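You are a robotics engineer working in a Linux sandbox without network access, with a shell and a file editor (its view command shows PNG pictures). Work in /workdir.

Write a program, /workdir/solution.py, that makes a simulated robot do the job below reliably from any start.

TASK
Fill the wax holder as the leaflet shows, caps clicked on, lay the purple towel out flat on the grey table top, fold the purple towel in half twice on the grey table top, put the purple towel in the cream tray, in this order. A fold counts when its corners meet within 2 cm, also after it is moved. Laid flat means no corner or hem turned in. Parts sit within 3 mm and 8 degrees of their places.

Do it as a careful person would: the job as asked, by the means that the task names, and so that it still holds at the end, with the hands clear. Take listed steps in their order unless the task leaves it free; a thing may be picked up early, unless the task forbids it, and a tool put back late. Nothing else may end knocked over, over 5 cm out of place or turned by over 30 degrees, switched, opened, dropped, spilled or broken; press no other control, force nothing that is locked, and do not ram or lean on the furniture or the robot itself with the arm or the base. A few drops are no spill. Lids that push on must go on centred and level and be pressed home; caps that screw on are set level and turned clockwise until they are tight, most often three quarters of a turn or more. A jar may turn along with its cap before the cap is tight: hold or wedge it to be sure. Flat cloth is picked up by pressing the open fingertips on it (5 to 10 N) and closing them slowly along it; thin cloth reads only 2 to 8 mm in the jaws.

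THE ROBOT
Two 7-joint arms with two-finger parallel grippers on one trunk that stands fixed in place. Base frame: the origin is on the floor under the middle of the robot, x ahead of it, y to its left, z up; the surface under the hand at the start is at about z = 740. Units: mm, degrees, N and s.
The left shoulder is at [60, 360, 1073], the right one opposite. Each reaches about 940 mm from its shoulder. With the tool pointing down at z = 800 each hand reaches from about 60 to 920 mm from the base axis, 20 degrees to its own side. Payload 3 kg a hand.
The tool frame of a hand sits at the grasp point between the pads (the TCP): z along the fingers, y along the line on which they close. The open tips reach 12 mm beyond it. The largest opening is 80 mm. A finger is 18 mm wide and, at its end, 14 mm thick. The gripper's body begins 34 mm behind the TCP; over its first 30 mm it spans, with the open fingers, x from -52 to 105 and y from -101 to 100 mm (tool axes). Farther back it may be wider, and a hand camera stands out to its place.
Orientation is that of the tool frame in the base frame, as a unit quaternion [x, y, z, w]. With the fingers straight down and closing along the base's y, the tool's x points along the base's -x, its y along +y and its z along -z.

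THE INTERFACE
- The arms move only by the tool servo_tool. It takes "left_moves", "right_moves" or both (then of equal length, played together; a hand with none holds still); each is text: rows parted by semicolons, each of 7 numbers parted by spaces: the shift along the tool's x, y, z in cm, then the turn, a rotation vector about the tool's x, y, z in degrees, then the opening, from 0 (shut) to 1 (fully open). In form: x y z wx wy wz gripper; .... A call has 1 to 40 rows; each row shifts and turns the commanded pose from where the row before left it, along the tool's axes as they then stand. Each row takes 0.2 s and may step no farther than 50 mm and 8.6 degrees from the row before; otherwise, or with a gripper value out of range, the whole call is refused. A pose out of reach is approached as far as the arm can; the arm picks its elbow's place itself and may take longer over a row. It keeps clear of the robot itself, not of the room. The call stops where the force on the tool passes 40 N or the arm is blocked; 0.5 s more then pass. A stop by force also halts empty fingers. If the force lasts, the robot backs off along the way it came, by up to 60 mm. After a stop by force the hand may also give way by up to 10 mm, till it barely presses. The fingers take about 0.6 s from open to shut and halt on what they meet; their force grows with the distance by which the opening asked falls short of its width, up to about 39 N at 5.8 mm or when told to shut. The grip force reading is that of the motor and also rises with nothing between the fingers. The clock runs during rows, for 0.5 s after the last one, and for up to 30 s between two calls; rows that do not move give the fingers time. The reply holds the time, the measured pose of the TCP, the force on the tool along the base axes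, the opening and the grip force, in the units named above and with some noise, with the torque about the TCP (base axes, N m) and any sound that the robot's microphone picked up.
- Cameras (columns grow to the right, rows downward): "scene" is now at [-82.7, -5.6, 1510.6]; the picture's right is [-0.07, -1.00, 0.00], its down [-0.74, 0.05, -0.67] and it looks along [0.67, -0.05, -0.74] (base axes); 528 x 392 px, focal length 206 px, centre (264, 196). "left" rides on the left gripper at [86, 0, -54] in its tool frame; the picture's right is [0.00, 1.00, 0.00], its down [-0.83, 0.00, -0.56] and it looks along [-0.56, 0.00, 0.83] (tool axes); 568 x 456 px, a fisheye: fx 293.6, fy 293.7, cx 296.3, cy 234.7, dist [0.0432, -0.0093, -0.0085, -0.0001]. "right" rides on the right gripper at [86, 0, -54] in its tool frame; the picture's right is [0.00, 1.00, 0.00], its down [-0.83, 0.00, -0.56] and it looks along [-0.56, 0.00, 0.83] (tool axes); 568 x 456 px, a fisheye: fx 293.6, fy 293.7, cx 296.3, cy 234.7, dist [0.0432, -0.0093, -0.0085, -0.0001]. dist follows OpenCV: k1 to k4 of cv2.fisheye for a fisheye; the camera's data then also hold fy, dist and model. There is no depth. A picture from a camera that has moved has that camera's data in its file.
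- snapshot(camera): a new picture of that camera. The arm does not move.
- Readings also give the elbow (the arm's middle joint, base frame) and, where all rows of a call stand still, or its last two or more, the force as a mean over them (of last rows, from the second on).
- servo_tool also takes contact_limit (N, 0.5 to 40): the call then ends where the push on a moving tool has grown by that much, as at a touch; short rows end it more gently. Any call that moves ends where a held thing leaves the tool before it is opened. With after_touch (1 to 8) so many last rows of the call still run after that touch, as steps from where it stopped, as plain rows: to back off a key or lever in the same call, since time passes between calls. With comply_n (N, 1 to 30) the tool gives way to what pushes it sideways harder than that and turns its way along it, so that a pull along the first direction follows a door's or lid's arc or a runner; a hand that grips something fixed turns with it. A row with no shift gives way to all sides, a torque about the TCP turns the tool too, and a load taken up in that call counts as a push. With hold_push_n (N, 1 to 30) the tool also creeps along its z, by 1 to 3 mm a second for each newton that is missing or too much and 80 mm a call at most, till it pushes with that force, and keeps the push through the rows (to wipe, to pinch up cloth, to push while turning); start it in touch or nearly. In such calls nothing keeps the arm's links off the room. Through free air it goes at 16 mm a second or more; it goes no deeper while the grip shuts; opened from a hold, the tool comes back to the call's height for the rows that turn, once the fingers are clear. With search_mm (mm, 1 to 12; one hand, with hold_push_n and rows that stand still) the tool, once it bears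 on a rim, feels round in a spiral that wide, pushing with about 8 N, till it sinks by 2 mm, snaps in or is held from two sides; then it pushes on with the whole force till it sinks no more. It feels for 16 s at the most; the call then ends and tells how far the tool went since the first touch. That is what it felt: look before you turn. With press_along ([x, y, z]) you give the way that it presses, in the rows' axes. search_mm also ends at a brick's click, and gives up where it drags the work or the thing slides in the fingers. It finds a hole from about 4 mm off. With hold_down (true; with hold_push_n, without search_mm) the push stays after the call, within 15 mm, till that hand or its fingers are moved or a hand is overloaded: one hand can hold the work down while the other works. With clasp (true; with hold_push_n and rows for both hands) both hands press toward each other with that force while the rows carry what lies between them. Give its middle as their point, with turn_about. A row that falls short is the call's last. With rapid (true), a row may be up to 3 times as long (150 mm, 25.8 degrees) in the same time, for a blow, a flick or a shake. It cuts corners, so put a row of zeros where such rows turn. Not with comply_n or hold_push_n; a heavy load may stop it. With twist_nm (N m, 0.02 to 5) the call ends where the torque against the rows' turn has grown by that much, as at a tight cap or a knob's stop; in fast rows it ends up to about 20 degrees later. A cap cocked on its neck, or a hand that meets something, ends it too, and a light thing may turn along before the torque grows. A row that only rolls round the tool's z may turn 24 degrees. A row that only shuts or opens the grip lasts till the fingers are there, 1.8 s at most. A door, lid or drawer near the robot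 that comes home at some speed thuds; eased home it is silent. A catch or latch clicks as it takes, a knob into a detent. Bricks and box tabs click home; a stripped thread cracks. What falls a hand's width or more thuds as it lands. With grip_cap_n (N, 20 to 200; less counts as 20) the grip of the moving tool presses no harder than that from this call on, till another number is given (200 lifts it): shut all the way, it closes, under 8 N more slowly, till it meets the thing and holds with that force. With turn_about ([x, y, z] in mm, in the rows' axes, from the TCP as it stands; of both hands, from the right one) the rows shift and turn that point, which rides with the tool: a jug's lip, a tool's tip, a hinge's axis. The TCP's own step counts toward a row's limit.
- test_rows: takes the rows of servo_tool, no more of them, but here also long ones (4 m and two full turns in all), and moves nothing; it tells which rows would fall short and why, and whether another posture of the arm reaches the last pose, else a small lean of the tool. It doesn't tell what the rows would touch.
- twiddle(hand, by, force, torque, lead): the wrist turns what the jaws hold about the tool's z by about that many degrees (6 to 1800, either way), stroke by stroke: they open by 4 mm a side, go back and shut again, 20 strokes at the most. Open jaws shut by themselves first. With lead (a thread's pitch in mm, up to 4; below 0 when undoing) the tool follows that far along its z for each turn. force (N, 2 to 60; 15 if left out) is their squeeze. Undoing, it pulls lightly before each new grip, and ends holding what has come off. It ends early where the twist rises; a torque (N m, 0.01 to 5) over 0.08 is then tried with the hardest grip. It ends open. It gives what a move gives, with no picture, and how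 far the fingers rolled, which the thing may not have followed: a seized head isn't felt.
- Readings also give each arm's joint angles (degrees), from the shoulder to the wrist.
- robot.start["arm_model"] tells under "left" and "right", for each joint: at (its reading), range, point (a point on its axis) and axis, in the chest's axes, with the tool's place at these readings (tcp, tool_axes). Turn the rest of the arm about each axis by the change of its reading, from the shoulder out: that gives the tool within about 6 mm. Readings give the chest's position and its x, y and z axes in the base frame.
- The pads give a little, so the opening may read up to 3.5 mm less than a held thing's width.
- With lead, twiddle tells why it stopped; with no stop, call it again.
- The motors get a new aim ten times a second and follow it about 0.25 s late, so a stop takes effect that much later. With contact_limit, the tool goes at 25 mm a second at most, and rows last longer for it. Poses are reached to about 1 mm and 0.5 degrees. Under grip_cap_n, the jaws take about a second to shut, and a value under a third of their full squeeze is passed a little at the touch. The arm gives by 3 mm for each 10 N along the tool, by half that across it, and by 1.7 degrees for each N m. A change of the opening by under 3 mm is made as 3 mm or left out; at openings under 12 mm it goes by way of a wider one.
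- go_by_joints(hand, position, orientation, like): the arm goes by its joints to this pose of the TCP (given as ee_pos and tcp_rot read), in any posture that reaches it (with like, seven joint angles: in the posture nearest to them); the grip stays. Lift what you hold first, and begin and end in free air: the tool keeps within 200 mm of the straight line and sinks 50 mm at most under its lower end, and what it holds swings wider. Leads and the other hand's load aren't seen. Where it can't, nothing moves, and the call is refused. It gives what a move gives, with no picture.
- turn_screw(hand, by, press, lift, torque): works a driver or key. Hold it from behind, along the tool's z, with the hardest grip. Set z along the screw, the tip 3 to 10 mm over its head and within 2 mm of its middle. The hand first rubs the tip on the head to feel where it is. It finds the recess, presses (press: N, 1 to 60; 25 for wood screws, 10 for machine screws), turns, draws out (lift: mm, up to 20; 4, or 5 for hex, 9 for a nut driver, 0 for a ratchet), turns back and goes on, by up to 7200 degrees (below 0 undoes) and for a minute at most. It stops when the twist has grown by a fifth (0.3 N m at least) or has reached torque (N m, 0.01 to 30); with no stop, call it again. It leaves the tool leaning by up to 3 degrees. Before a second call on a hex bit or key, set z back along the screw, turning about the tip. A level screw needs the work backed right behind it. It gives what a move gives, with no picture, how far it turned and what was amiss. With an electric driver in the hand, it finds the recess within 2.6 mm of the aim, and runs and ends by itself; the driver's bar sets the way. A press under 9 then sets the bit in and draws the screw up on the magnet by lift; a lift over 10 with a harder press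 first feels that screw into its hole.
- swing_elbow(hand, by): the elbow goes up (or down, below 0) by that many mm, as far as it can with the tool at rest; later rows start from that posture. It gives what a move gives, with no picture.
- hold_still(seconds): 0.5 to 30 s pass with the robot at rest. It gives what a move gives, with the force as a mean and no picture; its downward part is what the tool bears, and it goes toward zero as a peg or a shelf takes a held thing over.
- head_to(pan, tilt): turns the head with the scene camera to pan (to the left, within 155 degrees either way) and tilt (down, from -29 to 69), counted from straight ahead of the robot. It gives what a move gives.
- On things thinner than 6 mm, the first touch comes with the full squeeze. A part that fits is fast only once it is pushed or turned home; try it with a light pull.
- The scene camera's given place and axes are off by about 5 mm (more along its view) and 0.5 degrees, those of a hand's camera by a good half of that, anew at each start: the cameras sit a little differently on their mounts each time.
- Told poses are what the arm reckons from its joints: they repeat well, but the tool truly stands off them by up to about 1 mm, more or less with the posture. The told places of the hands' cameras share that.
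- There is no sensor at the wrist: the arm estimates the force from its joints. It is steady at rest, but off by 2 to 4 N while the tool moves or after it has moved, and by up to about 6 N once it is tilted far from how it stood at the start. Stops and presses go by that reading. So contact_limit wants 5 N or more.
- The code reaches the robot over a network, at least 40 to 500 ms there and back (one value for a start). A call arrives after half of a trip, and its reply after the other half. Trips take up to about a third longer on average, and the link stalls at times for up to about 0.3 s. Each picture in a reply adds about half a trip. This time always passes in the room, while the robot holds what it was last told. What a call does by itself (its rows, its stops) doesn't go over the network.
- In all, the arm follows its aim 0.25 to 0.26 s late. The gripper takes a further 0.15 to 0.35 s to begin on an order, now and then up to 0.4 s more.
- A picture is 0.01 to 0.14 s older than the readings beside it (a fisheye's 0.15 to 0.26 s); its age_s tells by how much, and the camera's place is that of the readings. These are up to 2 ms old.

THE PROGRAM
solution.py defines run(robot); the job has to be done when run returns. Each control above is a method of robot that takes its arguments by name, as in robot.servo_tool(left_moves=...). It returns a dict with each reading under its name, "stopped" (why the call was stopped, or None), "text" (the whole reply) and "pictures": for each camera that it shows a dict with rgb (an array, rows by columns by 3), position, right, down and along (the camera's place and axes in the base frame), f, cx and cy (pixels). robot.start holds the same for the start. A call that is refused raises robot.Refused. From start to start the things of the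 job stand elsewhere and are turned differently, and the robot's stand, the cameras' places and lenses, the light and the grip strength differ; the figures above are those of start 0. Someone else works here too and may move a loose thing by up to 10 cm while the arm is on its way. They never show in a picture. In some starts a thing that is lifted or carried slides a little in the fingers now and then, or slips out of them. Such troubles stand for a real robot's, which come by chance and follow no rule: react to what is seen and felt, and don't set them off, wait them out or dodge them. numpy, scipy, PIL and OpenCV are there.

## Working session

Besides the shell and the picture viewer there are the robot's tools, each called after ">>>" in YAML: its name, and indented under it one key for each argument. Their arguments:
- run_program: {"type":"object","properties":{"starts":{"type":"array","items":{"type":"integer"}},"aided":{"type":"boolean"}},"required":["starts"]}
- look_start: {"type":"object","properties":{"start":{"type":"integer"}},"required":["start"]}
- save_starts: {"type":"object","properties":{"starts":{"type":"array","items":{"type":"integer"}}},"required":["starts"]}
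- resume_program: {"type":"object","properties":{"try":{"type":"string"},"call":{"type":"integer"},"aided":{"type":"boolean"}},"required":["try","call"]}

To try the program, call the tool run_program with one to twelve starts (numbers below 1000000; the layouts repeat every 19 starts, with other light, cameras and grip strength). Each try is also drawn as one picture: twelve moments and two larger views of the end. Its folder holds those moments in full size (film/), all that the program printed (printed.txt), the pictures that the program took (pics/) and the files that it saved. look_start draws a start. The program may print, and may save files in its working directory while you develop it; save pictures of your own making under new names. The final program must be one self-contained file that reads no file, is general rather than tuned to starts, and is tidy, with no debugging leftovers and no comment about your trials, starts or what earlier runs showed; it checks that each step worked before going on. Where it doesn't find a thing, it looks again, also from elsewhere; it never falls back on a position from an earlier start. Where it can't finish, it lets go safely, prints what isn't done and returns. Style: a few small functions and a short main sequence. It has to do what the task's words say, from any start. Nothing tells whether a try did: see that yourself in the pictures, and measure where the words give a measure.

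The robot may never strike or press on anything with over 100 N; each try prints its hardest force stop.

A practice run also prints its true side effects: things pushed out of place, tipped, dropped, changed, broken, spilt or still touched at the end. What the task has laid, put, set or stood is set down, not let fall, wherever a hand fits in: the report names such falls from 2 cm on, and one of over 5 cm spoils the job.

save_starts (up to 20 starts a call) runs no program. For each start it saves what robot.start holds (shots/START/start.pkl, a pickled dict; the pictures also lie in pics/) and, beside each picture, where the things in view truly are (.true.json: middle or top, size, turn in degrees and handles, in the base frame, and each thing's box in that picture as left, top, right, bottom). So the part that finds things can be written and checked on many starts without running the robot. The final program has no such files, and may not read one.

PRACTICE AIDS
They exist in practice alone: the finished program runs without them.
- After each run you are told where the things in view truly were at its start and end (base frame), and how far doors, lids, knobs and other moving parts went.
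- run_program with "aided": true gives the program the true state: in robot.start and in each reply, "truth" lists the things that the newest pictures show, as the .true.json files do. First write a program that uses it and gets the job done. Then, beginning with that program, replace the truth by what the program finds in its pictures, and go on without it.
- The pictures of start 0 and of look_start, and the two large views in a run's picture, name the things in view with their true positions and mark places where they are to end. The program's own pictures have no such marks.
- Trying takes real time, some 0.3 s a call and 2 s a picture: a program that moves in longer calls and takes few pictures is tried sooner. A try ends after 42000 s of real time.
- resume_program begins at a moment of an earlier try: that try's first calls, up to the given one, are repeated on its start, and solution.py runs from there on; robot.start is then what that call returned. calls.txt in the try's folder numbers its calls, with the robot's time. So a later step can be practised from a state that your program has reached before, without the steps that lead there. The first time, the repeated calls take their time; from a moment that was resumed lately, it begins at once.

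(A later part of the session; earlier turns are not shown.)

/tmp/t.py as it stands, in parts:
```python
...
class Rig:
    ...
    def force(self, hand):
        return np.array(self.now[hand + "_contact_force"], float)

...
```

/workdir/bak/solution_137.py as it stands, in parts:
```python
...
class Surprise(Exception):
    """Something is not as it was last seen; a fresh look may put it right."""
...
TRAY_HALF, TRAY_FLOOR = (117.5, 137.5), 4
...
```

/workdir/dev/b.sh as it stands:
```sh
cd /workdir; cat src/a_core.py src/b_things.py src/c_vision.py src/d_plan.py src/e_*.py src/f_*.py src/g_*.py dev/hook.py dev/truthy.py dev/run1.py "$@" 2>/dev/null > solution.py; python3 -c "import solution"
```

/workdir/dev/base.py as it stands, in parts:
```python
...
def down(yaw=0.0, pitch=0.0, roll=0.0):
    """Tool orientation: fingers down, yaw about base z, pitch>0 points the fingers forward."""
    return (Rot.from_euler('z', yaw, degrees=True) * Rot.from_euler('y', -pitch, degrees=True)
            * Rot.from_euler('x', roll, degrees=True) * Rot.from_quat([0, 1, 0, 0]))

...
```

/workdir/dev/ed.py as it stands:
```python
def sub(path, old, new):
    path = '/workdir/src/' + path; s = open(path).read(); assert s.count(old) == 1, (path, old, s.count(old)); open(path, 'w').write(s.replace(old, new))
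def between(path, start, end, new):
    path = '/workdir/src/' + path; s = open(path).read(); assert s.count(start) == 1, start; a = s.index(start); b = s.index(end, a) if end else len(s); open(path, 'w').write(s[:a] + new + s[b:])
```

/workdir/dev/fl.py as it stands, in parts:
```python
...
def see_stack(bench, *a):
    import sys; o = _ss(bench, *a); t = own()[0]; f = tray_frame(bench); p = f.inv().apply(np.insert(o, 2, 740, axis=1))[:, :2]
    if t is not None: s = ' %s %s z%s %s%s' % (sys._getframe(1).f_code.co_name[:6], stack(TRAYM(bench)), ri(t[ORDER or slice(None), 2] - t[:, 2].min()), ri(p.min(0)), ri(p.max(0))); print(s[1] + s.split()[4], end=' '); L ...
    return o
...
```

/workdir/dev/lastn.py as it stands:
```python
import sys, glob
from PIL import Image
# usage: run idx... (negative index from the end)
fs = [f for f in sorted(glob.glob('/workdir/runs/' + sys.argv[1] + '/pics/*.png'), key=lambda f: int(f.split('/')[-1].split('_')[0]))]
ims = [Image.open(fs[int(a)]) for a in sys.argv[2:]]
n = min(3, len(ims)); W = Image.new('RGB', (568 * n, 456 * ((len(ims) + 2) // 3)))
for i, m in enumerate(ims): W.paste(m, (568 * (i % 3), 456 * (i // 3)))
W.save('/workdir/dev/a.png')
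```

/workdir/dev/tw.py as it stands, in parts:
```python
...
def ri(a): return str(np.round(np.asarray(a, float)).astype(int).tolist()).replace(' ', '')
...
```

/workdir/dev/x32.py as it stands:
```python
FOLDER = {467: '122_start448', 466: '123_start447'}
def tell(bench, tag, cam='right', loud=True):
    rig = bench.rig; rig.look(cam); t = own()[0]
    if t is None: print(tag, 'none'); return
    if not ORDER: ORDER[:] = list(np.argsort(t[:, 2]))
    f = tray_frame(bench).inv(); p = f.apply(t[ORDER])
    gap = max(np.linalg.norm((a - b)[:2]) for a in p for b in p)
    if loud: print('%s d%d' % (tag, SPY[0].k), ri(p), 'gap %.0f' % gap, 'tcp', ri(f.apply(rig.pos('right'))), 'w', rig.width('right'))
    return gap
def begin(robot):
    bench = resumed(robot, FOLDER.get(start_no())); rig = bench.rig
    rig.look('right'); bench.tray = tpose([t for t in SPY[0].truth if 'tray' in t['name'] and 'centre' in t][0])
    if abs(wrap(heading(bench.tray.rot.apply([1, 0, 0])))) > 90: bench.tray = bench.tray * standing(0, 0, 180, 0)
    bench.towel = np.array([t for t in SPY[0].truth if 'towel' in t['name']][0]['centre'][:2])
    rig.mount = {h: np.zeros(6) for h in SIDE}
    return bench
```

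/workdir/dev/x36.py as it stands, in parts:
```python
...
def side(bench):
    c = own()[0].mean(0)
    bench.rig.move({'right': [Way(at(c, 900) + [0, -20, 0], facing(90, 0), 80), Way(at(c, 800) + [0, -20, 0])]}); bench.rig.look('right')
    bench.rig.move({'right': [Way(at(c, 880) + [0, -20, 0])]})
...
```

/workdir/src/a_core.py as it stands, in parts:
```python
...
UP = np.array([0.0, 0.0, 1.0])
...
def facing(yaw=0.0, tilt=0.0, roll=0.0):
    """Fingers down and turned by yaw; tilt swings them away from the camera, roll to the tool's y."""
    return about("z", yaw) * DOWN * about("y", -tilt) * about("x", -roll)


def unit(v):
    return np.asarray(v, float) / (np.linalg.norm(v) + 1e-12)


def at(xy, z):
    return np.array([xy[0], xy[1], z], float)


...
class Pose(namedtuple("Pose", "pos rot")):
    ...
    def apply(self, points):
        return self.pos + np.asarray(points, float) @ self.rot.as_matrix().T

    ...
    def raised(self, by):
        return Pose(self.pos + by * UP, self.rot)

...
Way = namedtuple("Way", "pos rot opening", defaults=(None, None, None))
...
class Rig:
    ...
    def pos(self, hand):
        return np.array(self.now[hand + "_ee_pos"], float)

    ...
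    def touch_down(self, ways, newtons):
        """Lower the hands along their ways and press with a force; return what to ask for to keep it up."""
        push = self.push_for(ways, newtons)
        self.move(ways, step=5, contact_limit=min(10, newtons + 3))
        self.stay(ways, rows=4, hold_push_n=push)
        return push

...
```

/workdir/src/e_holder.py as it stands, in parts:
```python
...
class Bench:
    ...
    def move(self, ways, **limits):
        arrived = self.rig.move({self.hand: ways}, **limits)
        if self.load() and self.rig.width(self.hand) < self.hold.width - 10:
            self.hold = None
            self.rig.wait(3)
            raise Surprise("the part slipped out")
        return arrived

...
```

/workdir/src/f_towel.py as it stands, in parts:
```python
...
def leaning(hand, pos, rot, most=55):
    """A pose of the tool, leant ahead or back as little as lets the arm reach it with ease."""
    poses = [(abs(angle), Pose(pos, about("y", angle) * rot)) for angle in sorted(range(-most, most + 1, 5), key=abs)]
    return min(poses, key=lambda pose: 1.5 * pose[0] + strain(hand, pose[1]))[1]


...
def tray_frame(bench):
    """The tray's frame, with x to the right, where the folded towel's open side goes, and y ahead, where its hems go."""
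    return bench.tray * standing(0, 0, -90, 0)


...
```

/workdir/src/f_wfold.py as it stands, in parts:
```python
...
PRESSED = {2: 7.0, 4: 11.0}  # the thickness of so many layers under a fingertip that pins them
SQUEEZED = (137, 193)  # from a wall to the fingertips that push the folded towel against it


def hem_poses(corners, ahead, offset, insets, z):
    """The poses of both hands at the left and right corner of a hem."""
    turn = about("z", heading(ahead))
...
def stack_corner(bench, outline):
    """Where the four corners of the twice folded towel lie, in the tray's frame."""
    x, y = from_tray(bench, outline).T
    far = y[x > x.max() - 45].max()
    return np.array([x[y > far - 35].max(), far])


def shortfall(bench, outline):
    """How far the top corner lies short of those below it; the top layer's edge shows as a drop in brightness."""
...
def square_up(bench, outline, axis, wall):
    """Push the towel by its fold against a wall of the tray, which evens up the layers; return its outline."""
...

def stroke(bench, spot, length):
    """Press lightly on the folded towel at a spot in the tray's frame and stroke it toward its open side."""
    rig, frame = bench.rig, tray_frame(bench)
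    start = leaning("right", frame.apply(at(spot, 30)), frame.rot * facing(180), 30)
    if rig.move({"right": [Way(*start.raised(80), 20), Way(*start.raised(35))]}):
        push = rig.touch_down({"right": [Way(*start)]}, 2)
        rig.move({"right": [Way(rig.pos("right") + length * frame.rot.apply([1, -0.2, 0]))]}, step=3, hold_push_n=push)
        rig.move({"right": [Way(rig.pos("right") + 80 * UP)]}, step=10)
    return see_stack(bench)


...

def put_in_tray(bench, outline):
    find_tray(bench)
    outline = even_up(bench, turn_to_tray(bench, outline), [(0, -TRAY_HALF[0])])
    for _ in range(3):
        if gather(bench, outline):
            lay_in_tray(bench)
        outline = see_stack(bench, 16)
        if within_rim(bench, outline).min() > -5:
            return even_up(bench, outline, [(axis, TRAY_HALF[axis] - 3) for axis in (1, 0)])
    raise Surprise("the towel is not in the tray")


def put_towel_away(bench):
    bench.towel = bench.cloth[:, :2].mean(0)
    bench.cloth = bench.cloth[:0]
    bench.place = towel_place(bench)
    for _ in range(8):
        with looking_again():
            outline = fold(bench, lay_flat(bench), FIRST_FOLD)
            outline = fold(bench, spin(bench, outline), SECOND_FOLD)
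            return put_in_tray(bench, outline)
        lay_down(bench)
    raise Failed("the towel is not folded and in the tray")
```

```bash
cd /workdir && for f in 31 32 33 34 35 36; do echo "--- x$f"; cat dev/x$f.py; done; ls runs | tail -50 | tr '\n' ' '; python3 dev/lastn.py 137_start489 -6 -5 -4 -3 -2 -1
```

```text
--- x31
import re
def run(robot):
    rig = Rig(robot); rig.opening = {h: 56 for h in SIDE}
    inward = unit(at(rig.rot('right').apply([0, 1, 0]), 0)); inward *= np.sign(inward[0]); turn = about('z', heading(inward))
    base = {h: Pose(at(rig.pos(h), TABLE) + 28 * inward, turn * facing(-90 * s, 3)) for h, s in SIDE.items()}
    def one(newtons=9, layers=2, du=4, tilt=0, hands=('left', 'right'), hold=True):
        pins = {h: Pose(base[h].pos, base[h].rot * about('y', -tilt)) for h in hands}
        def stances(openings, lift=0): return {h: [astride(p.raised(lift), inward, o, layers) for o in openings] for h, p in pins.items()}
        rig.move(stances([56], 12)); push = rig.touch_down(stances([56]), newtons)
        pins = {h: pins[h].raised(rig.pos(h)[2] - w.pos[2]) for h, (w,) in stances([56]).items()}
        rig.move(stances(range(56 - du, 19, -du)), **({'hold_push_n': push} if hold else {}))
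        m = re.search(r'row (\d+) \((\w).*? at (\d+) N', rig.now['text']); r = '%s%s:%s' % (m.group(2), m.group(1), m.group(3)) if m else '-'
        push = max(1, push - newtons + 4)
        rig.move({h: [Way(rig.pos(h) + by * inward, opening=min(60, rig.width(h) + 2 * by)) for by in range(2, 23, 4)] for h in hands}, hold_push_n=push)
        rig.move({h: [Way(rig.pos(h) + 15 * UP)] for h in hands})
        return r
    V = {'now': {}, '6N': dict(newtons=6), 'nohold': dict(hold=False), 'flat': dict(layers=1.4), 'tilt0': dict(tilt=-3)}
    R = {k: [] for k in V}
    for i in range(7):
        for k, v in V.items(): R[k].append(one(**v))
    for k in R: print(k, *R[k])
    rig.look('right')
--- x32
FOLDER = {467: '122_start448', 466: '123_start447'}
def tell(bench, tag, cam='right', loud=True):
    rig = bench.rig; rig.look(cam); t = own()[0]
    if t is None: print(tag, 'none'); return
    if not ORDER: ORDER[:] = list(np.argsort(t[:, 2]))
    f = tray_frame(bench).inv(); p = f.apply(t[ORDER])
    gap = max(np.linalg.norm((a - b)[:2]) for a in p for b in p)
    if loud: print('%s d%d' % (tag, SPY[0].k), ri(p), 'gap %.0f' % gap, 'tcp', ri(f.apply(rig.pos('right'))), 'w', rig.width('right'))
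    return gap
def begin(robot):
    bench = resumed(robot, FOLDER.get(start_no())); rig = bench.rig
    rig.look('right'); bench.tray = tpose([t for t in SPY[0].truth if 'tray' in t['name'] and 'centre' in t][0])
    if abs(wrap(heading(bench.tray.rot.apply([1, 0, 0])))) > 90: bench.tray = bench.tray * standing(0, 0, 180, 0)
    bench.towel = np.array([t for t in SPY[0].truth if 'towel' in t['name']][0]['centre'][:2])
    rig.mount = {h: np.zeros(6) for h in SIDE}
    return bench
--- x33
def drag(bench, spot, by, newtons=6):
    rig, frame = bench.rig, tray_frame(bench)
    start = leaning("right", frame.apply(at(spot, 29)), frame.rot * facing(90), 30)
    if rig.move({"right": [Way(*start.raised(80), 60), Way(*start.raised(35))]}):
        push = rig.touch_down({"right": [Way(*start)]}, newtons)
        rig.move({"right": [Way(rig.pos("right") + frame.rot.apply([0, by, 0]))]}, step=6, hold_push_n=push)
        rig.move({"right": [Way(rig.pos("right") + 80 * UP)]}, step=10)
    tell(bench, 'drag %d' % by)
def run(robot):
    bench = begin(robot); rig = bench.rig; rig.opening['right'] = 0
    tell(bench, 'scooped'); lay_in_tray(bench); tell(bench, 'flat')
    drag(bench, (15, -88), -26)
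    drag(bench, (15, 20), 52)
    drag(bench, (15, -62), -52)
    drag(bench, (15, 20), 52)
    drag(bench, (15, -62), -52)
    see_stack(bench)
--- x34
def offs(bench):
    bench.rig.look('right'); t = own()[0]
    if not ORDER: ORDER[:] = list(np.argsort(t[:, 2]))
    return tray_frame(bench).inv().apply(t[ORDER])
def cycle(bench, thick=14, newtons=9, lead=0, du=4, least=34, side=48, deep=76, lift=60, stop=0):
    rig, f = bench.rig, tray_frame(bench); p0 = offs(bench)
    pin = Pose(f.apply([p0[:, 0].max() - side, p0[:, 1].max() + 1 - deep, 0]), f.rot * facing(180)); inward = f.rot.apply([0, -1, 0])
    def way(o, up=0):
        lean = Rotation.from_rotvec(np.arcsin(thick / (max(o, least) + 14)) * np.cross(inward, UP))
        return Way(pin.pos + (up + 14) * UP + lean.apply(12 * UP - max(o, 16) / 2 * inward), lean * pin.rot, o if o == 80 else max(0, o - lead))
    rig.move({'right': [way(80, 60), way(80, 25)]}); push = rig.touch_down({'right': [way(80)]}, newtons)
    z0 = rig.pos('right')[2]; pin = pin.raised(z0 - way(80).pos[2]); tq = rig.now['right_ft_torque']
    rig.move({'right': [way(o) for o in [*range(80 - du, max(19, stop), -du), stop]]}, hold_push_n=push); st = rig.now['stopped']
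    if not stop: rig.stay(['right'], 0)
    w, z1, p1 = rig.width('right'), rig.pos('right')[2], offs(bench); here = rig.pos('right'); s = ''
    if lift:
        rig.move({'right': [Way(here + lift * UP)]}, step=18); s = ri((offs(bench) - p1)[:, 2])
    rig.move({'right': [Way(here - 55 * inward + 9 * UP, pin.rot)]}, step=18); draw_flat(bench); p2 = offs(bench)
    d = (p2 - p0); d = d - d[2]
    print('z%.1f %.1f w%.1f' % (z0, z1, w), 'tq', tq[1], 'y', ri(p1[:, 1] - f.inv().apply(here)[1]), 'up', s, 'dy', ri(d[:, 1]), 'dx', ri(d[:, 0]), 'STOP' if st else '')
def run(robot):
    bench = begin(robot); print(ri(offs(bench)))
    for v in PLAN: cycle(bench, **v)
--- x35
def run(robot):
    bench = begin(robot); tell(bench, 'start'); o = see_stack(bench)
    print(gather(bench, o)); tell(bench, 'scooped'); lay_in_tray(bench); o = see_stack(bench, 16); tell(bench, 'laid')
    even_up(bench, o, [(axis, TRAY_HALF[axis] - 3) for axis in (1, 0)]); tell(bench, 'end')
--- x36
def pat(bench, off=(10, 14), n=6, by=(0, 0), rows=4):
    rig, frame = bench.rig, tray_frame(bench); p = frame.inv().apply(own()[0]); c = p[p[:, 2].argmax(), :2]
    spot = np.minimum(c - off, (117.5 - 16, 137.5 - 21)) - by
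    start = leaning("right", frame.apply(at(spot, 28)), frame.rot * facing(180), 30)
    rig.move({"right": [Way(*start.raised(100), 0), Way(*start.raised(45))]})
    push = rig.touch_down({"right": [Way(*start)]}, n)
    if any(by): rig.move({"right": [Way(rig.pos("right") + frame.rot.apply([*by, 0]))]}, step=3, hold_push_n=push)
    if rows > 4: rig.wait(rows / 5)
    tell(bench, ' down')
    rig.move({"right": [Way(rig.pos("right") + 80 * UP)]}, step=10); tell(bench, 'pat')
def side(bench):
    c = own()[0].mean(0)
    bench.rig.move({'right': [Way(at(c, 900) + [0, -20, 0], facing(90, 0), 80), Way(at(c, 800) + [0, -20, 0])]}); bench.rig.look('right')
    bench.rig.move({'right': [Way(at(c, 880) + [0, -20, 0])]})
def run(robot):
    bench = begin(robot); o = see_stack(bench); tell(bench, 'start'); side(bench)
    pat(bench); side(bench); pat(bench, (3, 6)); side(bench); pat(bench, (3, 6), 12, rows=25); side(bench); bench.rig.wait(10); tell(bench, 'later')
123_start455 123_start456 123_start457 124_start450 125_start458 125_start459 125_start460 125_start461 125_start462 125_start463 125_start464 125_start465 125_start466 125_start467 125_start468 125_start469 126_start467 127_start467 128_start467 129_start467 130_start467 131_start467 132_start467 133_start470 133_start471 133_start472 133_start473 133_start474 133_start475 133_start476 133_start477 133_start478 133_start479 133_start480 133_start481 134_start467 135_start470 136_start470 137_start482 137_start483 137_start484 137_start485 137_start486 137_start487 137_start488 137_start489 137_start490 137_start491 137_start492 137_start493 
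```

View /workdir/dev/a.png

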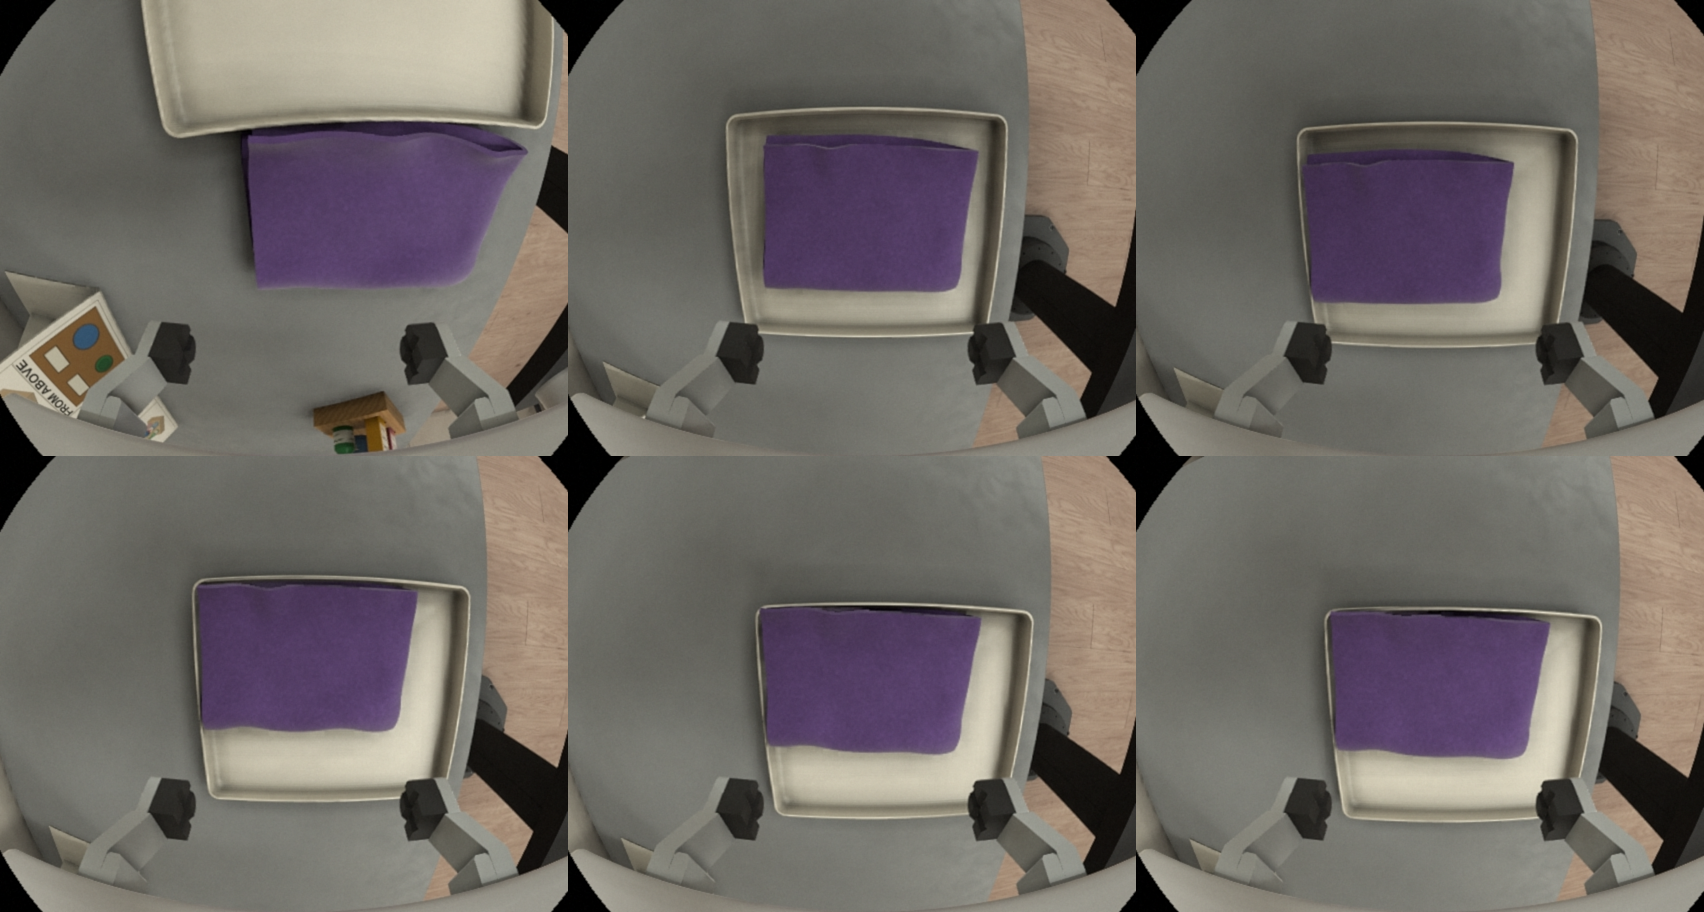

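```bash
cd /workdir && for d in $(ls -d runs/1[12]*); do if [ -f $d/log.txt ] && grep -q " z\[" $d/log.txt; then echo -n "$d: "; grep " z\[" $d/log.txt | awk '{printf "%s%s ", substr($2,1,2), $7}'; echo; fi; done | tail -30; cat runs/134_start467/printed.txt
```

```text
runs/122_start437: tuz[0,3,6,26] sqz[0,4,6,35] evz[0,5,6,45] evz[0,5,7,41] puz[0,1,1,28] sqz[0,0,1,28] sqz[0,0,1,33] evz[0,2,2,41] evz[0,2,3,44] evz[0,1,4,36] 
runs/122_start438: tuz[0,2,6,19] sqz[0,1,4,23] evz[0,0,2,33] evz[0,2,5,25] puz[0,5,8,20] sqz[0,5,7,20] sqz[0,5,7,24] evz[0,6,7,33] evz[0,7,7,40] evz[0,5,6,31] 
runs/122_start440: tuz[0,3,7,28] sqz[0,2,7,35] evz[0,1,6,45] evz[0,2,8,39] puz[0,1,2,25] sqz[0,1,2,25] sqz[0,0,0,31] evz[0,2,0,39] evz[0,3,0,42] evz[0,3,0,32] 
runs/122_start441: tuz[0,4,3,28] sqz[0,5,1,38] evz[0,6,1,43] evz[0,6,1,39] puz[0,3,0,27] sqz[0,4,0,28] sqz[0,5,0,34] evz[0,5,0,38] evz[0,5,0,41] evz[0,6,0,36] 
runs/122_start442: tuz[0,4,10,22] sqz[0,4,6,34] evz[0,4,5,46] evz[0,2,3,33] puz[0,0,0,13] sqz[0,0,0,11] sqz[0,1,0,17] evz[0,2,0,30] 
runs/122_start445: tuz[0,6,10,27] sqz[0,8,10,29] evz[0,7,9,33] evz[0,6,6,31] puz[0,5,10,22] sqz[0,5,10,24] sqz[0,6,9,29] evz[0,6,9,39] evz[0,7,9,43] evz[0,5,9,31] 
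runs/122_start446: tuz[0,6,17,21] sqz[0,6,17,21] evz[0,5,29,30] evz[0,5,20,21] puz[0,4,15,17] sqz[0,5,15,18] sqz[0,4,19,19] evz[0,5,26,30] evz[0,5,26,31] evz[0,5,22,25] 
runs/122_start447: tuz[0,8,9,24] sqz[0,8,11,31] evz[0,6,12,37] evz[0,5,12,36] puz[0,6,6,22] sqz[0,6,5,25] sqz[0,6,6,27] evz[0,5,6,34] evz[0,8,8,41] evz[0,5,6,29] 
runs/122_start448: tuz[0,4,8,23] sqz[0,0,7,36] evz[1,0,7,39] evz[0,0,6,36] puz[0,1,2,23] sqz[0,3,3,23] sqz[0,0,0,32] evz[0,0,0,36] evz[0,0,0,37] 
runs/123_start439: tuz[0,5,9,27] sqz[0,2,9,35] stz[0,2,9,38] stz[0,0,6,36] puz[0,5,8,26] sqz[0,5,8,26] sqz[0,4,10,36] stz[0,5,11,35] stz[0,6,11,37] stz[0,6,12,37] stz[0,6,12,38] stz[0,6,13,40] stz[0,5,11,36] 
runs/123_start443: tuz[0,6,11,22] sqz[0,5,10,31] stz[0,5,12,39] stz[0,5,11,35] puz[0,3,7,23] sqz[0,2,8,21] sqz[0,0,9,28] stz[0,0,11,32] stz[0,4,13,36] stz[0,5,14,38] stz[0,2,9,29] 
runs/123_start447: tuz[0,4,9,28] sqz[0,4,9,27] stz[0,3,9,33] stz[0,2,9,36] stz[0,0,5,35] puz[0,0,6,25] sqz[0,0,5,25] sqz[0,0,5,30] stz[1,0,5,31] stz[0,0,6,43] stz[0,1,6,45] stz[0,1,7,46] stz[0,0,7,46] stz[2,0,6,37] 
runs/123_start449: tuz[0,6,18,24] sqz[0,6,18,24] stz[0,7,30,30] puz[0,6,11,19] sqz[0,6,11,18] sqz[0,6,11,20] stz[0,6,13,35] stz[0,5,10,32] 
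runs/123_start450: tuz[0,6,12,24] sqz[0,6,12,24] stz[0,5,11,42] stz[0,5,9,38] puz[0,6,8,18] sqz[0,6,8,17] sqz[0,6,7,20] stz[0,6,7,29] stz[0,6,5,26] 
runs/123_start451: tuz[0,10,14,26] sqz[0,9,14,26] stz[0,8,16,41] stz[0,8,16,47] stz[0,5,11,36] puz[0,2,8,19] sqz[0,1,8,19] sqz[0,1,11,22] stz[0,4,11,35] stz[0,4,10,19] 
runs/123_start452: tuz[0,1,13,17] sqz[0,1,21,21] stz[2,0,20,34] stz[2,0,19,41] stz[0,3,21,19] puz[0,3,13,14] sqz[0,3,12,11] sqz[0,2,12,10] stz[0,2,8,21] stz[0,2,8,23] stz[0,2,9,25] stz[0,5,12,28] stz[0,7,13,30] stz[0,5,9,26] 
runs/123_start453: tuz[0,6,9,27] sqz[0,3,9,31] stz[0,1,9,38] stz[0,0,7,36] puz[0,4,6,21] sqz[0,3,6,21] sqz[0,3,6,32] stz[0,5,7,42] stz[0,4,8,35] 
runs/123_start454: tuz[4,0,10,18] sqz[4,0,10,28] stz[5,0,11,45] stz[4,0,11,53] stz[2,0,8,29] puz[4,0,9,18] sqz[5,0,10,16] sqz[2,0,8,20] stz[5,0,12,30] stz[7,0,13,35] stz[4,0,9,27] 
runs/123_start455: tuz[0,7,12,28] sqz[0,6,12,30] stz[0,4,12,45] stz[0,1,7,35] puz[0,3,9,19] sqz[0,3,9,19] sqz[0,3,9,19] stz[0,2,12,34] stz[0,5,11,17] 
runs/123_start456: tuz[0,6,12,20] sqz[0,5,12,20] stz[0,4,12,44] stz[0,4,12,48] stz[0,0,4,32] puz[0,0,10,13] sqz[0,2,10,7] sqz[0,1,8,10] stz[0,0,6,20] stz[0,0,5,16] 
runs/123_start457: tuz[0,4,10,21] sqz[0,4,10,28] stz[0,3,10,35] stz[0,2,8,32] puz[0,5,9,20] sqz[0,5,10,30] sqz[0,4,9,29] stz[0,3,10,34] stz[0,2,7,31] 
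runs/129_start467: ruz[0,4,0,21] 
r17 start d3 [[109,111,7],[105,119,10],[109,117,15],[99,125,43]] gap 17 tcp [38,28,221] w 79.8
 down d5 [[109,111,5],[108,119,5],[110,118,7],[102,127,22]] gap 17 tcp [88,112,33] w 0.0
pat d6 [[107,111,7],[103,118,9],[109,118,11],[101,128,39]] gap 18 tcp [88,111,110] w 0.0
 down d8 [[106,113,5],[105,120,7],[110,122,6],[102,127,14]] gap 15 tcp [97,117,29] w 0.0
pat d9 [[104,112,7],[103,120,10],[109,120,7],[101,129,30]] gap 17 tcp [97,117,107] w 0.0
 down d11 [[104,113,5],[103,122,7],[110,125,6],[101,129,11]] gap 16 tcp [98,118,27] w 0.0
pat d12 [[104,112,7],[103,122,10],[109,122,7],[101,129,27]] gap 17 tcp [98,117,101] w 0.0
later d14 [[104,112,7],[103,122,10],[109,122,7],[101,129,27]] gap 17 tcp [124,122,140] w 79.8
```

```bash
cd /workdir && for d in $(ls -d runs/12[23]*); do if [ -f $d/log.txt ]; then echo "$d: "; grep "OVER" $d/log.txt | tail -4 | sed 's/.*own //; s/ open.*//' | python3 -c "
import sys,ast
for l in sys.stdin:
    try: print([c[2]-740 for c in ast.literal_eval(l)], end=' ')
    except Exception: pass
print()"; fi; done | paste - - | tail -20; ls runs/134_start467/pics | grep png | tr '\n' ' '
```

```text
runs/122_start441: 	[3, 3, 11, 3] [3, 3, 9, 20] [3, 3, 13, 20] [3, 30, 3, 8] 
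runs/122_start442: 	[4, 13, 7, 4] [5, 13, 6, 4] [6, 10, 5, 4] [7, 12, 26, 3] 
runs/122_start443: 	
runs/122_start444: 	
runs/122_start445: 	[3, 3, 8, 3] [9, 21, 4, 3] [14, 21, 5, 3] [13, 9, 3, 30] 
runs/122_start446: 	[8, 17, 3, 9] [9, 8, 3, 5] [9, 9, 3, 5] [9, 20, 23, 3] 
runs/122_start447: 	[3, 3, 3, 4] [3, 3, 9, 19] [3, 3, 9, 19] [3, 26, 12, 11] 
runs/122_start448: 	[3, 3, 3, 3] [3, 3, 9, 20] [3, 3, 13, 20] [3, 25, 10, 7] 
runs/123_start439: 	[3, 3, 20, 22] [3, 3, 20, 22] [3, 3, 13, 21] [3, 29, 12, 8] 
runs/123_start443: 	[3, 3, 3, 5] [3, 3, 8, 17] [3, 3, 9, 16] [25, 3, 9, 13] 
runs/123_start447: 	[3, 3, 6, 3] [3, 3, 9, 20] [3, 3, 10, 20] [3, 31, 12, 7] 
runs/123_start449: 	[3, 3, 11, 4] [3, 3, 11, 19] [3, 3, 10, 18] [3, 28, 21, 9] 
runs/123_start450: 	[8, 9, 3, 3] [10, 9, 3, 3] [10, 10, 5, 3] [9, 15, 26, 3] 
runs/123_start451: 	[3, 3, 11, 7] [3, 3, 15, 21] [3, 3, 13, 20] [3, 29, 17, 13] 
runs/123_start452: 	[7, 14, 3, 8] [9, 10, 3, 6] [9, 11, 3, 7] [9, 21, 25, 7] 
runs/123_start453: 	[3, 3, 10, 3] [3, 3, 8, 18] [3, 3, 8, 17] [3, 30, 12, 9] 
runs/123_start454: 	[6, 14, 8, 10] [8, 11, 7, 7] [9, 11, 7, 9] [9, 15, 23, 5] 
runs/123_start455: 	[3, 3, 8, 9] [3, 3, 19, 21] [3, 3, 17, 20] [3, 30, 16, 10] 
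runs/123_start456: 	[7, 15, 3, 3] [8, 11, 3, 3] [8, 12, 3, 3] [9, 15, 24, 3] 
runs/123_start457: 	[8, 3, 5, 7] [8, 10, 3, 6] [9, 9, 5, 6] [13, 7, 3, 24] 
766_right.png 769_right.png 772_right.png 774_right.png 777_right.png 783_right.png 786_right.png 789_right.png 795_right.png 798_right.png 801_right.png 808_right.png 811_right.png 814_right.png 819_right.png 
```

```bash
cd /workdir && cat > dev/x38.py <<'E'
FOLDER.update({489: '123_start451', 493: '123_start455', 488: '123_start450', 487: '123_start449', 492: '123_start454', 484: '122_start446', 486: '122_start448', 490: '123_start452', 491: '123_start453', 485: '123_start447', 483: '122_start445'})
def pat(bench, spot, n=8, lean=0, tag='pat'):
    rig, frame = bench.rig, tray_frame(bench)
    rot = frame.rot * Rotation.from_rotvec(lean * unit([-1, 1, 0]), degrees=True) * facing(180)
    start = leaning("right", frame.apply(at(spot, 28)), rot, 30)
    rig.move({"right": [Way(*start.raised(100), 0), Way(*start.raised(45))]})
    rig.touch_down({"right": [Way(*start)]}, n)
    tell(bench, '  down')
    rig.move({"right": [Way(rig.pos("right") + 80 * UP)]}, step=10); tell(bench, tag)
def run(robot):
    bench = begin(robot); o = see_stack(bench); tell(bench, 'start'); c = stack_corner(bench, o); print(ri(c), shortfall(bench, o))
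    lim = np.array([101.5, 116.5])
    pat(bench, lim); pat(bench, lim + 3, tag='closer'); pat(bench, lim - [0, 35], tag='side'); pat(bench, lim - [30, 0], tag='hem'); pat(bench, lim + 3)
    o = see_stack(bench); print(ri(stack_corner(bench, o)), shortfall(bench, o))
E
sh dev/b.sh dev/tw.py dev/fl.py dev/x32.py dev/x38.py; sed -n '/^def fingers/,/^$/p;/^BODY/,/^$/p;/^TRAY/,+3p' src/b_things.py; for s in 488 493 487 492 483; do echo $s; grep snapshot runs/137_start$s/calls.txt | tail -12 | awk '{printf "%s ", $1}'; echo; done; python3 dev/lastn.py 137_start483 -9 -8 -7 -6 -5 -1
```

```text
TRAY = Kind("tray", [Solid("white", box(275, 235), 0, 28), Solid(None, box(255, 215), 0, 28),
                     Solid(None, box(235, 195), 0, 28)])
LEAFLET = Kind("leaflet", [Solid("white", box(193, 420), 0, 265, (0.02, 1), 54)])

BODY = np.array([[[-22, -102, -112], [22, 102, -34]], [[-52, -18, -86], [0, 18, -44]],
                 [[0, -22, -100], [106, 22, -37]], [[-55, -90, -230], [55, 90, -104]]], float)

def fingers(opening):
    half = opening / 2
    one = np.array([[[-9, half, -6], [9, half + 14, 12]], [[-11, half + 4, -34], [11, half + 27, -6]]])
    return np.concatenate([one, np.sort(one * [1, -1, 1], axis=1)])

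488
454 462 470 478 481 494 502 510 518 526 534 542 
493
384 392 400 408 411 424 432 440 448 456 464 472 
487
466 474 482 490 498 506 509 522 530 538 546 554 
492
709 717 725 733 736 749 757 765 773 781 789 797 
483
951 954 962 970 978 986 989 1002 1010 1018 1026 1034 
```

View /workdir/dev/a.png

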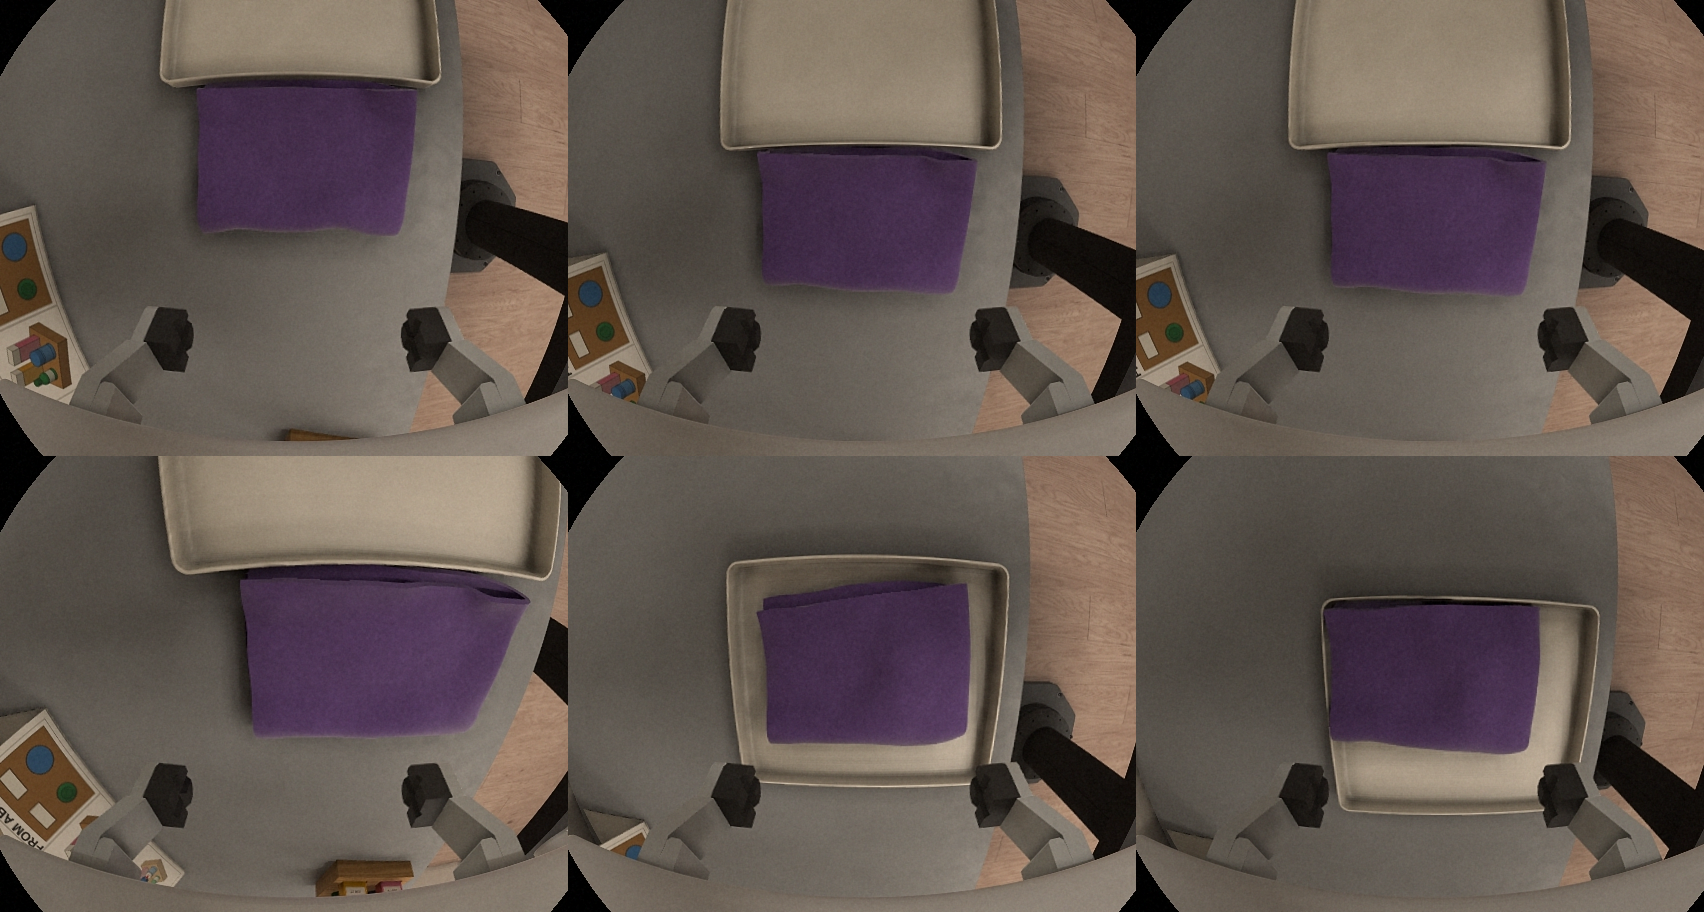

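>>> resume_program:
  try: "137_start489"
  call: 506
  aided: true

```text
start 489: the program ran to its end; ended at 1143 s after 50 calls; force stops 0; side effects: none; picture: runs/138_start489/film.png
truly, at the start (base frame, mm): wooden holder middle [586.0, 277.0, 757.0], turned 114.0 degrees; yellow wax cartridge middle [762.0, 263.0, 800.0], turned -47.0 degrees; pink wax cartridge middle [824.0, 201.0, 800.0], turned -55.0 degrees; green oil bottle middle [738.0, 435.0, 788.0], turned -162.0 degrees; blue talc shaker middle [825.0, 86.0, 780.0], turned 164.0 degrees; cartridge cap middle [727.0, 370.0, 753.0], turned -108.0 degrees; cartridge cap middle [829.0, 363.0, 753.0], turned 154.0 degrees; talc cap middle [831.0, 450.0, 748.0], turned -161.0 degrees; purple towel middle [686.0, -42.0, 771.0], its own corners [[611.0, -94.0, 743.0], [719.0, -42.0, 744.0], [796.0, 65.0, 756.0], [555.0, -4.0, 745.0]], 26% lying open; grey table top top [810.0, 0.0, 740.0], turned -90.0 degrees; cream tray inside top [615.0, -335.0, 744.0], turned -90.0 degrees; cream tray middle [615.0, -335.0, 754.0], turned -90.0 degrees
truly, at the end (base frame, mm): wooden holder middle [587.0, 277.0, 757.0], turned 114.0 degrees; yellow wax cartridge middle [573.0, 231.0, 806.0], turned -66.0 degrees; pink wax cartridge middle [544.0, 296.0, 806.0], turned -66.0 degrees; green oil bottle middle [625.0, 254.0, 794.0], turned 83.0 degrees; blue talc shaker middle [597.0, 320.0, 786.0], turned 51.0 degrees; cartridge cap middle [544.0, 296.0, 859.0], turned -66.0 degrees; cartridge cap middle [573.0, 231.0, 859.0], turned 114.0 degrees; talc cap middle [597.0, 320.0, 825.0], turned 126.0 degrees; purple towel middle [649.0, -383.0, 756.0], its own corners [[744.0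, -442.0, 747.0], [741.0, -455.0, 764.0], [734.0, -455.0, 749.0], [743.0, -451.0, 750.0]], 26% lying open; grey table top top [810.0, 0.0, 740.0], turned -90.0 degrees; cream tray inside top [615.0, -341.0, 744.0], turned -91.0 degrees; cream tray middle [615.0, -341.0, 754.0], turned -91.0 degrees
r13 start d3 [[104,133,7],[115,129,9],[110,133,9],[116,127,45]] gap 13 tcp [47,37,220] w 79.9
[114,134] 0.0
  down d4 [[107,132,5],[120,124,7],[115,130,7],[118,128,15]] gap 15 tcp [101,118,29] w 0.0
pat d5 [[106,131,7],[119,124,8],[114,130,9],[119,124,21]] gap 15 tcp [102,117,105] w 0.0
  down d6 [[107,132,5],[120,121,9],[115,130,7],[119,126,14]] gap 17 tcp [105,120,29] w 0.0
closer d7 [[106,131,7],[119,122,9],[115,129,10],[119,123,18]] gap 16 tcp [105,119,106] w 0.0
  down d8 [[107,132,7],[119,123,9],[115,130,10],[119,123,23]] gap 15 tcp [101,82,30] w 0.0
side d9 [[106,132,7],[119,123,9],[114,130,9],[119,124,23]] gap 16 tcp [101,81,107] w 0.0
  down d10 [[107,132,6],[119,124,10],[115,130,12],[115,129,32]] gap 14 tcp [71,117,29] w 0.0
hem d11 [[106,132,7],[119,123,10],[115,130,11],[119,128,29]] gap 16 tcp [72,117,103] w 0.0
  down d12 [[106,132,5],[120,121,9],[115,130,7],[118,129,15]] gap 18 tcp [104,120,29] w 0.0
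pat d13 [[106,131,7],[119,121,9],[115,130,10],[119,128,24]] gap 16 tcp [105,119,105] w 0.0
r16 [112,135] 0.0
```

```bash
cd /workdir && diff <(cat src/*.py) bak/solution_137.py && echo same; ls runs | tail -3; PYTHONPATH=dev python3 - <<'E'
from ed import *
f = 'src/f_wfold.py'
s = open(f).read()
a, b = s.index('def stroke('), s.index('def put_towel_away(')
s = s[:a] + '''def stroke(bench, spot, length, opening=20, newtons=2):
    """Press on the folded towel at a spot in the tray's frame and stroke it toward its open side."""
    rig, frame = bench.rig, tray_frame(bench)
    start = leaning("right", frame.apply(at(spot, 30)), frame.rot * facing(180), 30)
    if rig.move({"right": [Way(*start.raised(80), opening), Way(*start.raised(35))]}):
        push = rig.touch_down({"right": [Way(*start)]}, newtons)
        rig.move({"right": [Way(rig.pos("right") + length * frame.rot.apply([1, -0.2, 0]))]}, step=3, hold_push_n=push)
        rig.move({"right": [Way(rig.pos("right") + 80 * UP)]}, step=10)
    return see_stack(bench)


def even_up(bench, outline, walls):
    """Bring the folded towel's corners together against walls of the tray; return its outline.

    The top layer lies too high for a wall, so it is stroked up to it, and its corner is patted down.
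    """
    for axis, wall in walls:
        outline = square_up(bench, outline, axis, wall)
    for count in range(len(walls) + 1):
        if stack_corner(bench, outline)[0] > wall + 1 or count and shortfall(bench, outline) < 11:
            break
        outline = stroke(bench, stack_corner(bench, outline) - (59, 46), 11)
    for inset, opening, newtons in PATS_IN_TRAY if wall > 0 else PATS_ON_TABLE:
        corner = stack_corner(bench, outline)
        if corner[0] < wall + 1:
            outline = stroke(bench, np.minimum(corner, np.subtract(TRAY_HALF, 3)) - inset, 0, opening, newtons)
    if shortfall(bench, outline) > 18:
        raise Surprise("the folded towel's corners don't meet")
    return outline


''' + s[s.index('def put_in_tray('):]
s = s.replace('''SQUEEZED = (137, 193)  # from a wall to the fingertips that push the folded towel against it
''', '''SQUEEZED = (137, 193)  # from a wall to the fingertips that push the folded towel against it
# Pats on the folded towel's top corner: how far in from it, the opening and the force.
PATS_ON_TABLE = [((30, 34), 20, 2)]
PATS_IN_TRAY = [((13, 18), 0, 8), ((10, 15), 0, 8)]
''')
open(f, 'w').write(s)
E
python3 - <<'E'
import numpy as np
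D = {482:((664,-389,-91),[[795,-492,747],[787,-507,776],[793,-502,752],[795,-499,747]]),
484:((614,-343,-91),[[740,-448,747],[744,-446,776],[743,-457,753],[741,-454,748]]),
485:((564,-448,-92),[[680,-554,750],[692,-554,775],[684,-564,753],[682,-563,747]]),
486:((615,-285,-90),[[738,-393,747],[746,-390,777],[740,-397,749],[743,-393,752]]),
487:((464,-395,-91),[[594,-498,748],[587,-510,781],[590,-509,747],[592,-504,747]]),
488:((564,-444,-91),[[682,-555,747],[689,-544,780],[690,-558,757],[693,-558,751]]),
489:((615,-338,-91),[[746,-440,747],[740,-453,782],[742,-452,747],[746,-447,747]]),
490:((464,-343,-91),[[593,-450,747],[593,-445,776],[593,-457,755],[593,-455,750]]),
491:((565,-439,-91),[[690,-546,771],[677,-552,746],[695,-552,751],[693,-553,756]]),
492:((463,-302,-92),[[572,-416,747],[587,-406,780],[580,-418,757],[576,-417,752]]),
493:((614,-342,-91),[[742,-447,750],[739,-448,782],[734,-456,752],[738,-451,752]])}
for k,(t,c) in D.items():
    a=np.radians(t[2]); c=np.array(c,float); c=c[np.argsort(c[:,2])]
    print(k, np.round((c[:,:2]-t[:2])@np.array([[np.cos(a),-np.sin(a)],[np.sin(a),np.cos(a)]])).astype(int).tolist())
E
grep -n "hold_push" runs/138_start489/log.txt | cut -c1-200 | head -3;  grep -n "contact_limit" runs/138_start489/log.txt | cut -c1-260 | head -3
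```

```text
same
137_start492
137_start493
138_start489
482 [[101, 133], [108, 133], [111, 131], [116, 125]]
484 [[103, 128], [109, 129], [112, 131], [101, 132]]
485 [[111, 122], [102, 120], [112, 124], [101, 132]]
486 [[108, 123], [112, 125], [108, 128], [105, 131]]
487 [[107, 130], [112, 128], [101, 132], [113, 125]]
488 [[109, 120], [112, 131], [112, 128], [98, 127]]
489 [[100, 133], [112, 129], [107, 133], [113, 127]]
490 [[105, 131], [110, 131], [112, 131], [100, 131]]
491 [[111, 114], [111, 132], [112, 130], [105, 127]]
492 [[110, 113], [111, 117], [112, 121], [100, 128]]
493 [[103, 130], [112, 122], [107, 126], [104, 127]]
17:10 servo_tool {'hold_push_n': 7.3} | r n4 [730.6,-436.7,769.3] F[0.4,2.5,6.9] w0.0/32.7 j[-19,48,14,95,-16,39,-87] t1080.4 []
27:18 servo_tool {'hold_push_n': 6.6} | r n4 [732.8,-440.3,769.1] F[0.3,1.2,6.1] w0.0/32.9 j[-19,48,13,94,-16,39,-87] t1092.9 []
37:26 servo_tool {'hold_push_n': 8.3} | r n4 [695.2,-436.3,769.8] F[-2.0,1.5,8.4] w0.0/33.2 j[-20,43,14,104,-16,34,-86] t1105.5 []
16:9 servo_tool {'contact_limit': 10} | r n10 [730.2,-437.2,770.7] F[0.9,2.2,5.2] w0.0/32.7 j[-19,48,14,95,-16,39,-87] t1078.7 []
26:17 servo_tool {'contact_limit': 10} | r n10 [732.9,-440.3,769.4] F[-0.3,2.2,5.8] w0.0/32.8 j[-19,48,13,94,-16,39,-87] t1091.2 []
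36:25 servo_tool {'contact_limit': 10} | r n10 [695.0,-436.6,770.6] F[-1.0,0.9,6.9] w0.0/32.7 j[-20,43,14,104,-16,34,-86] t1103.8 []
```

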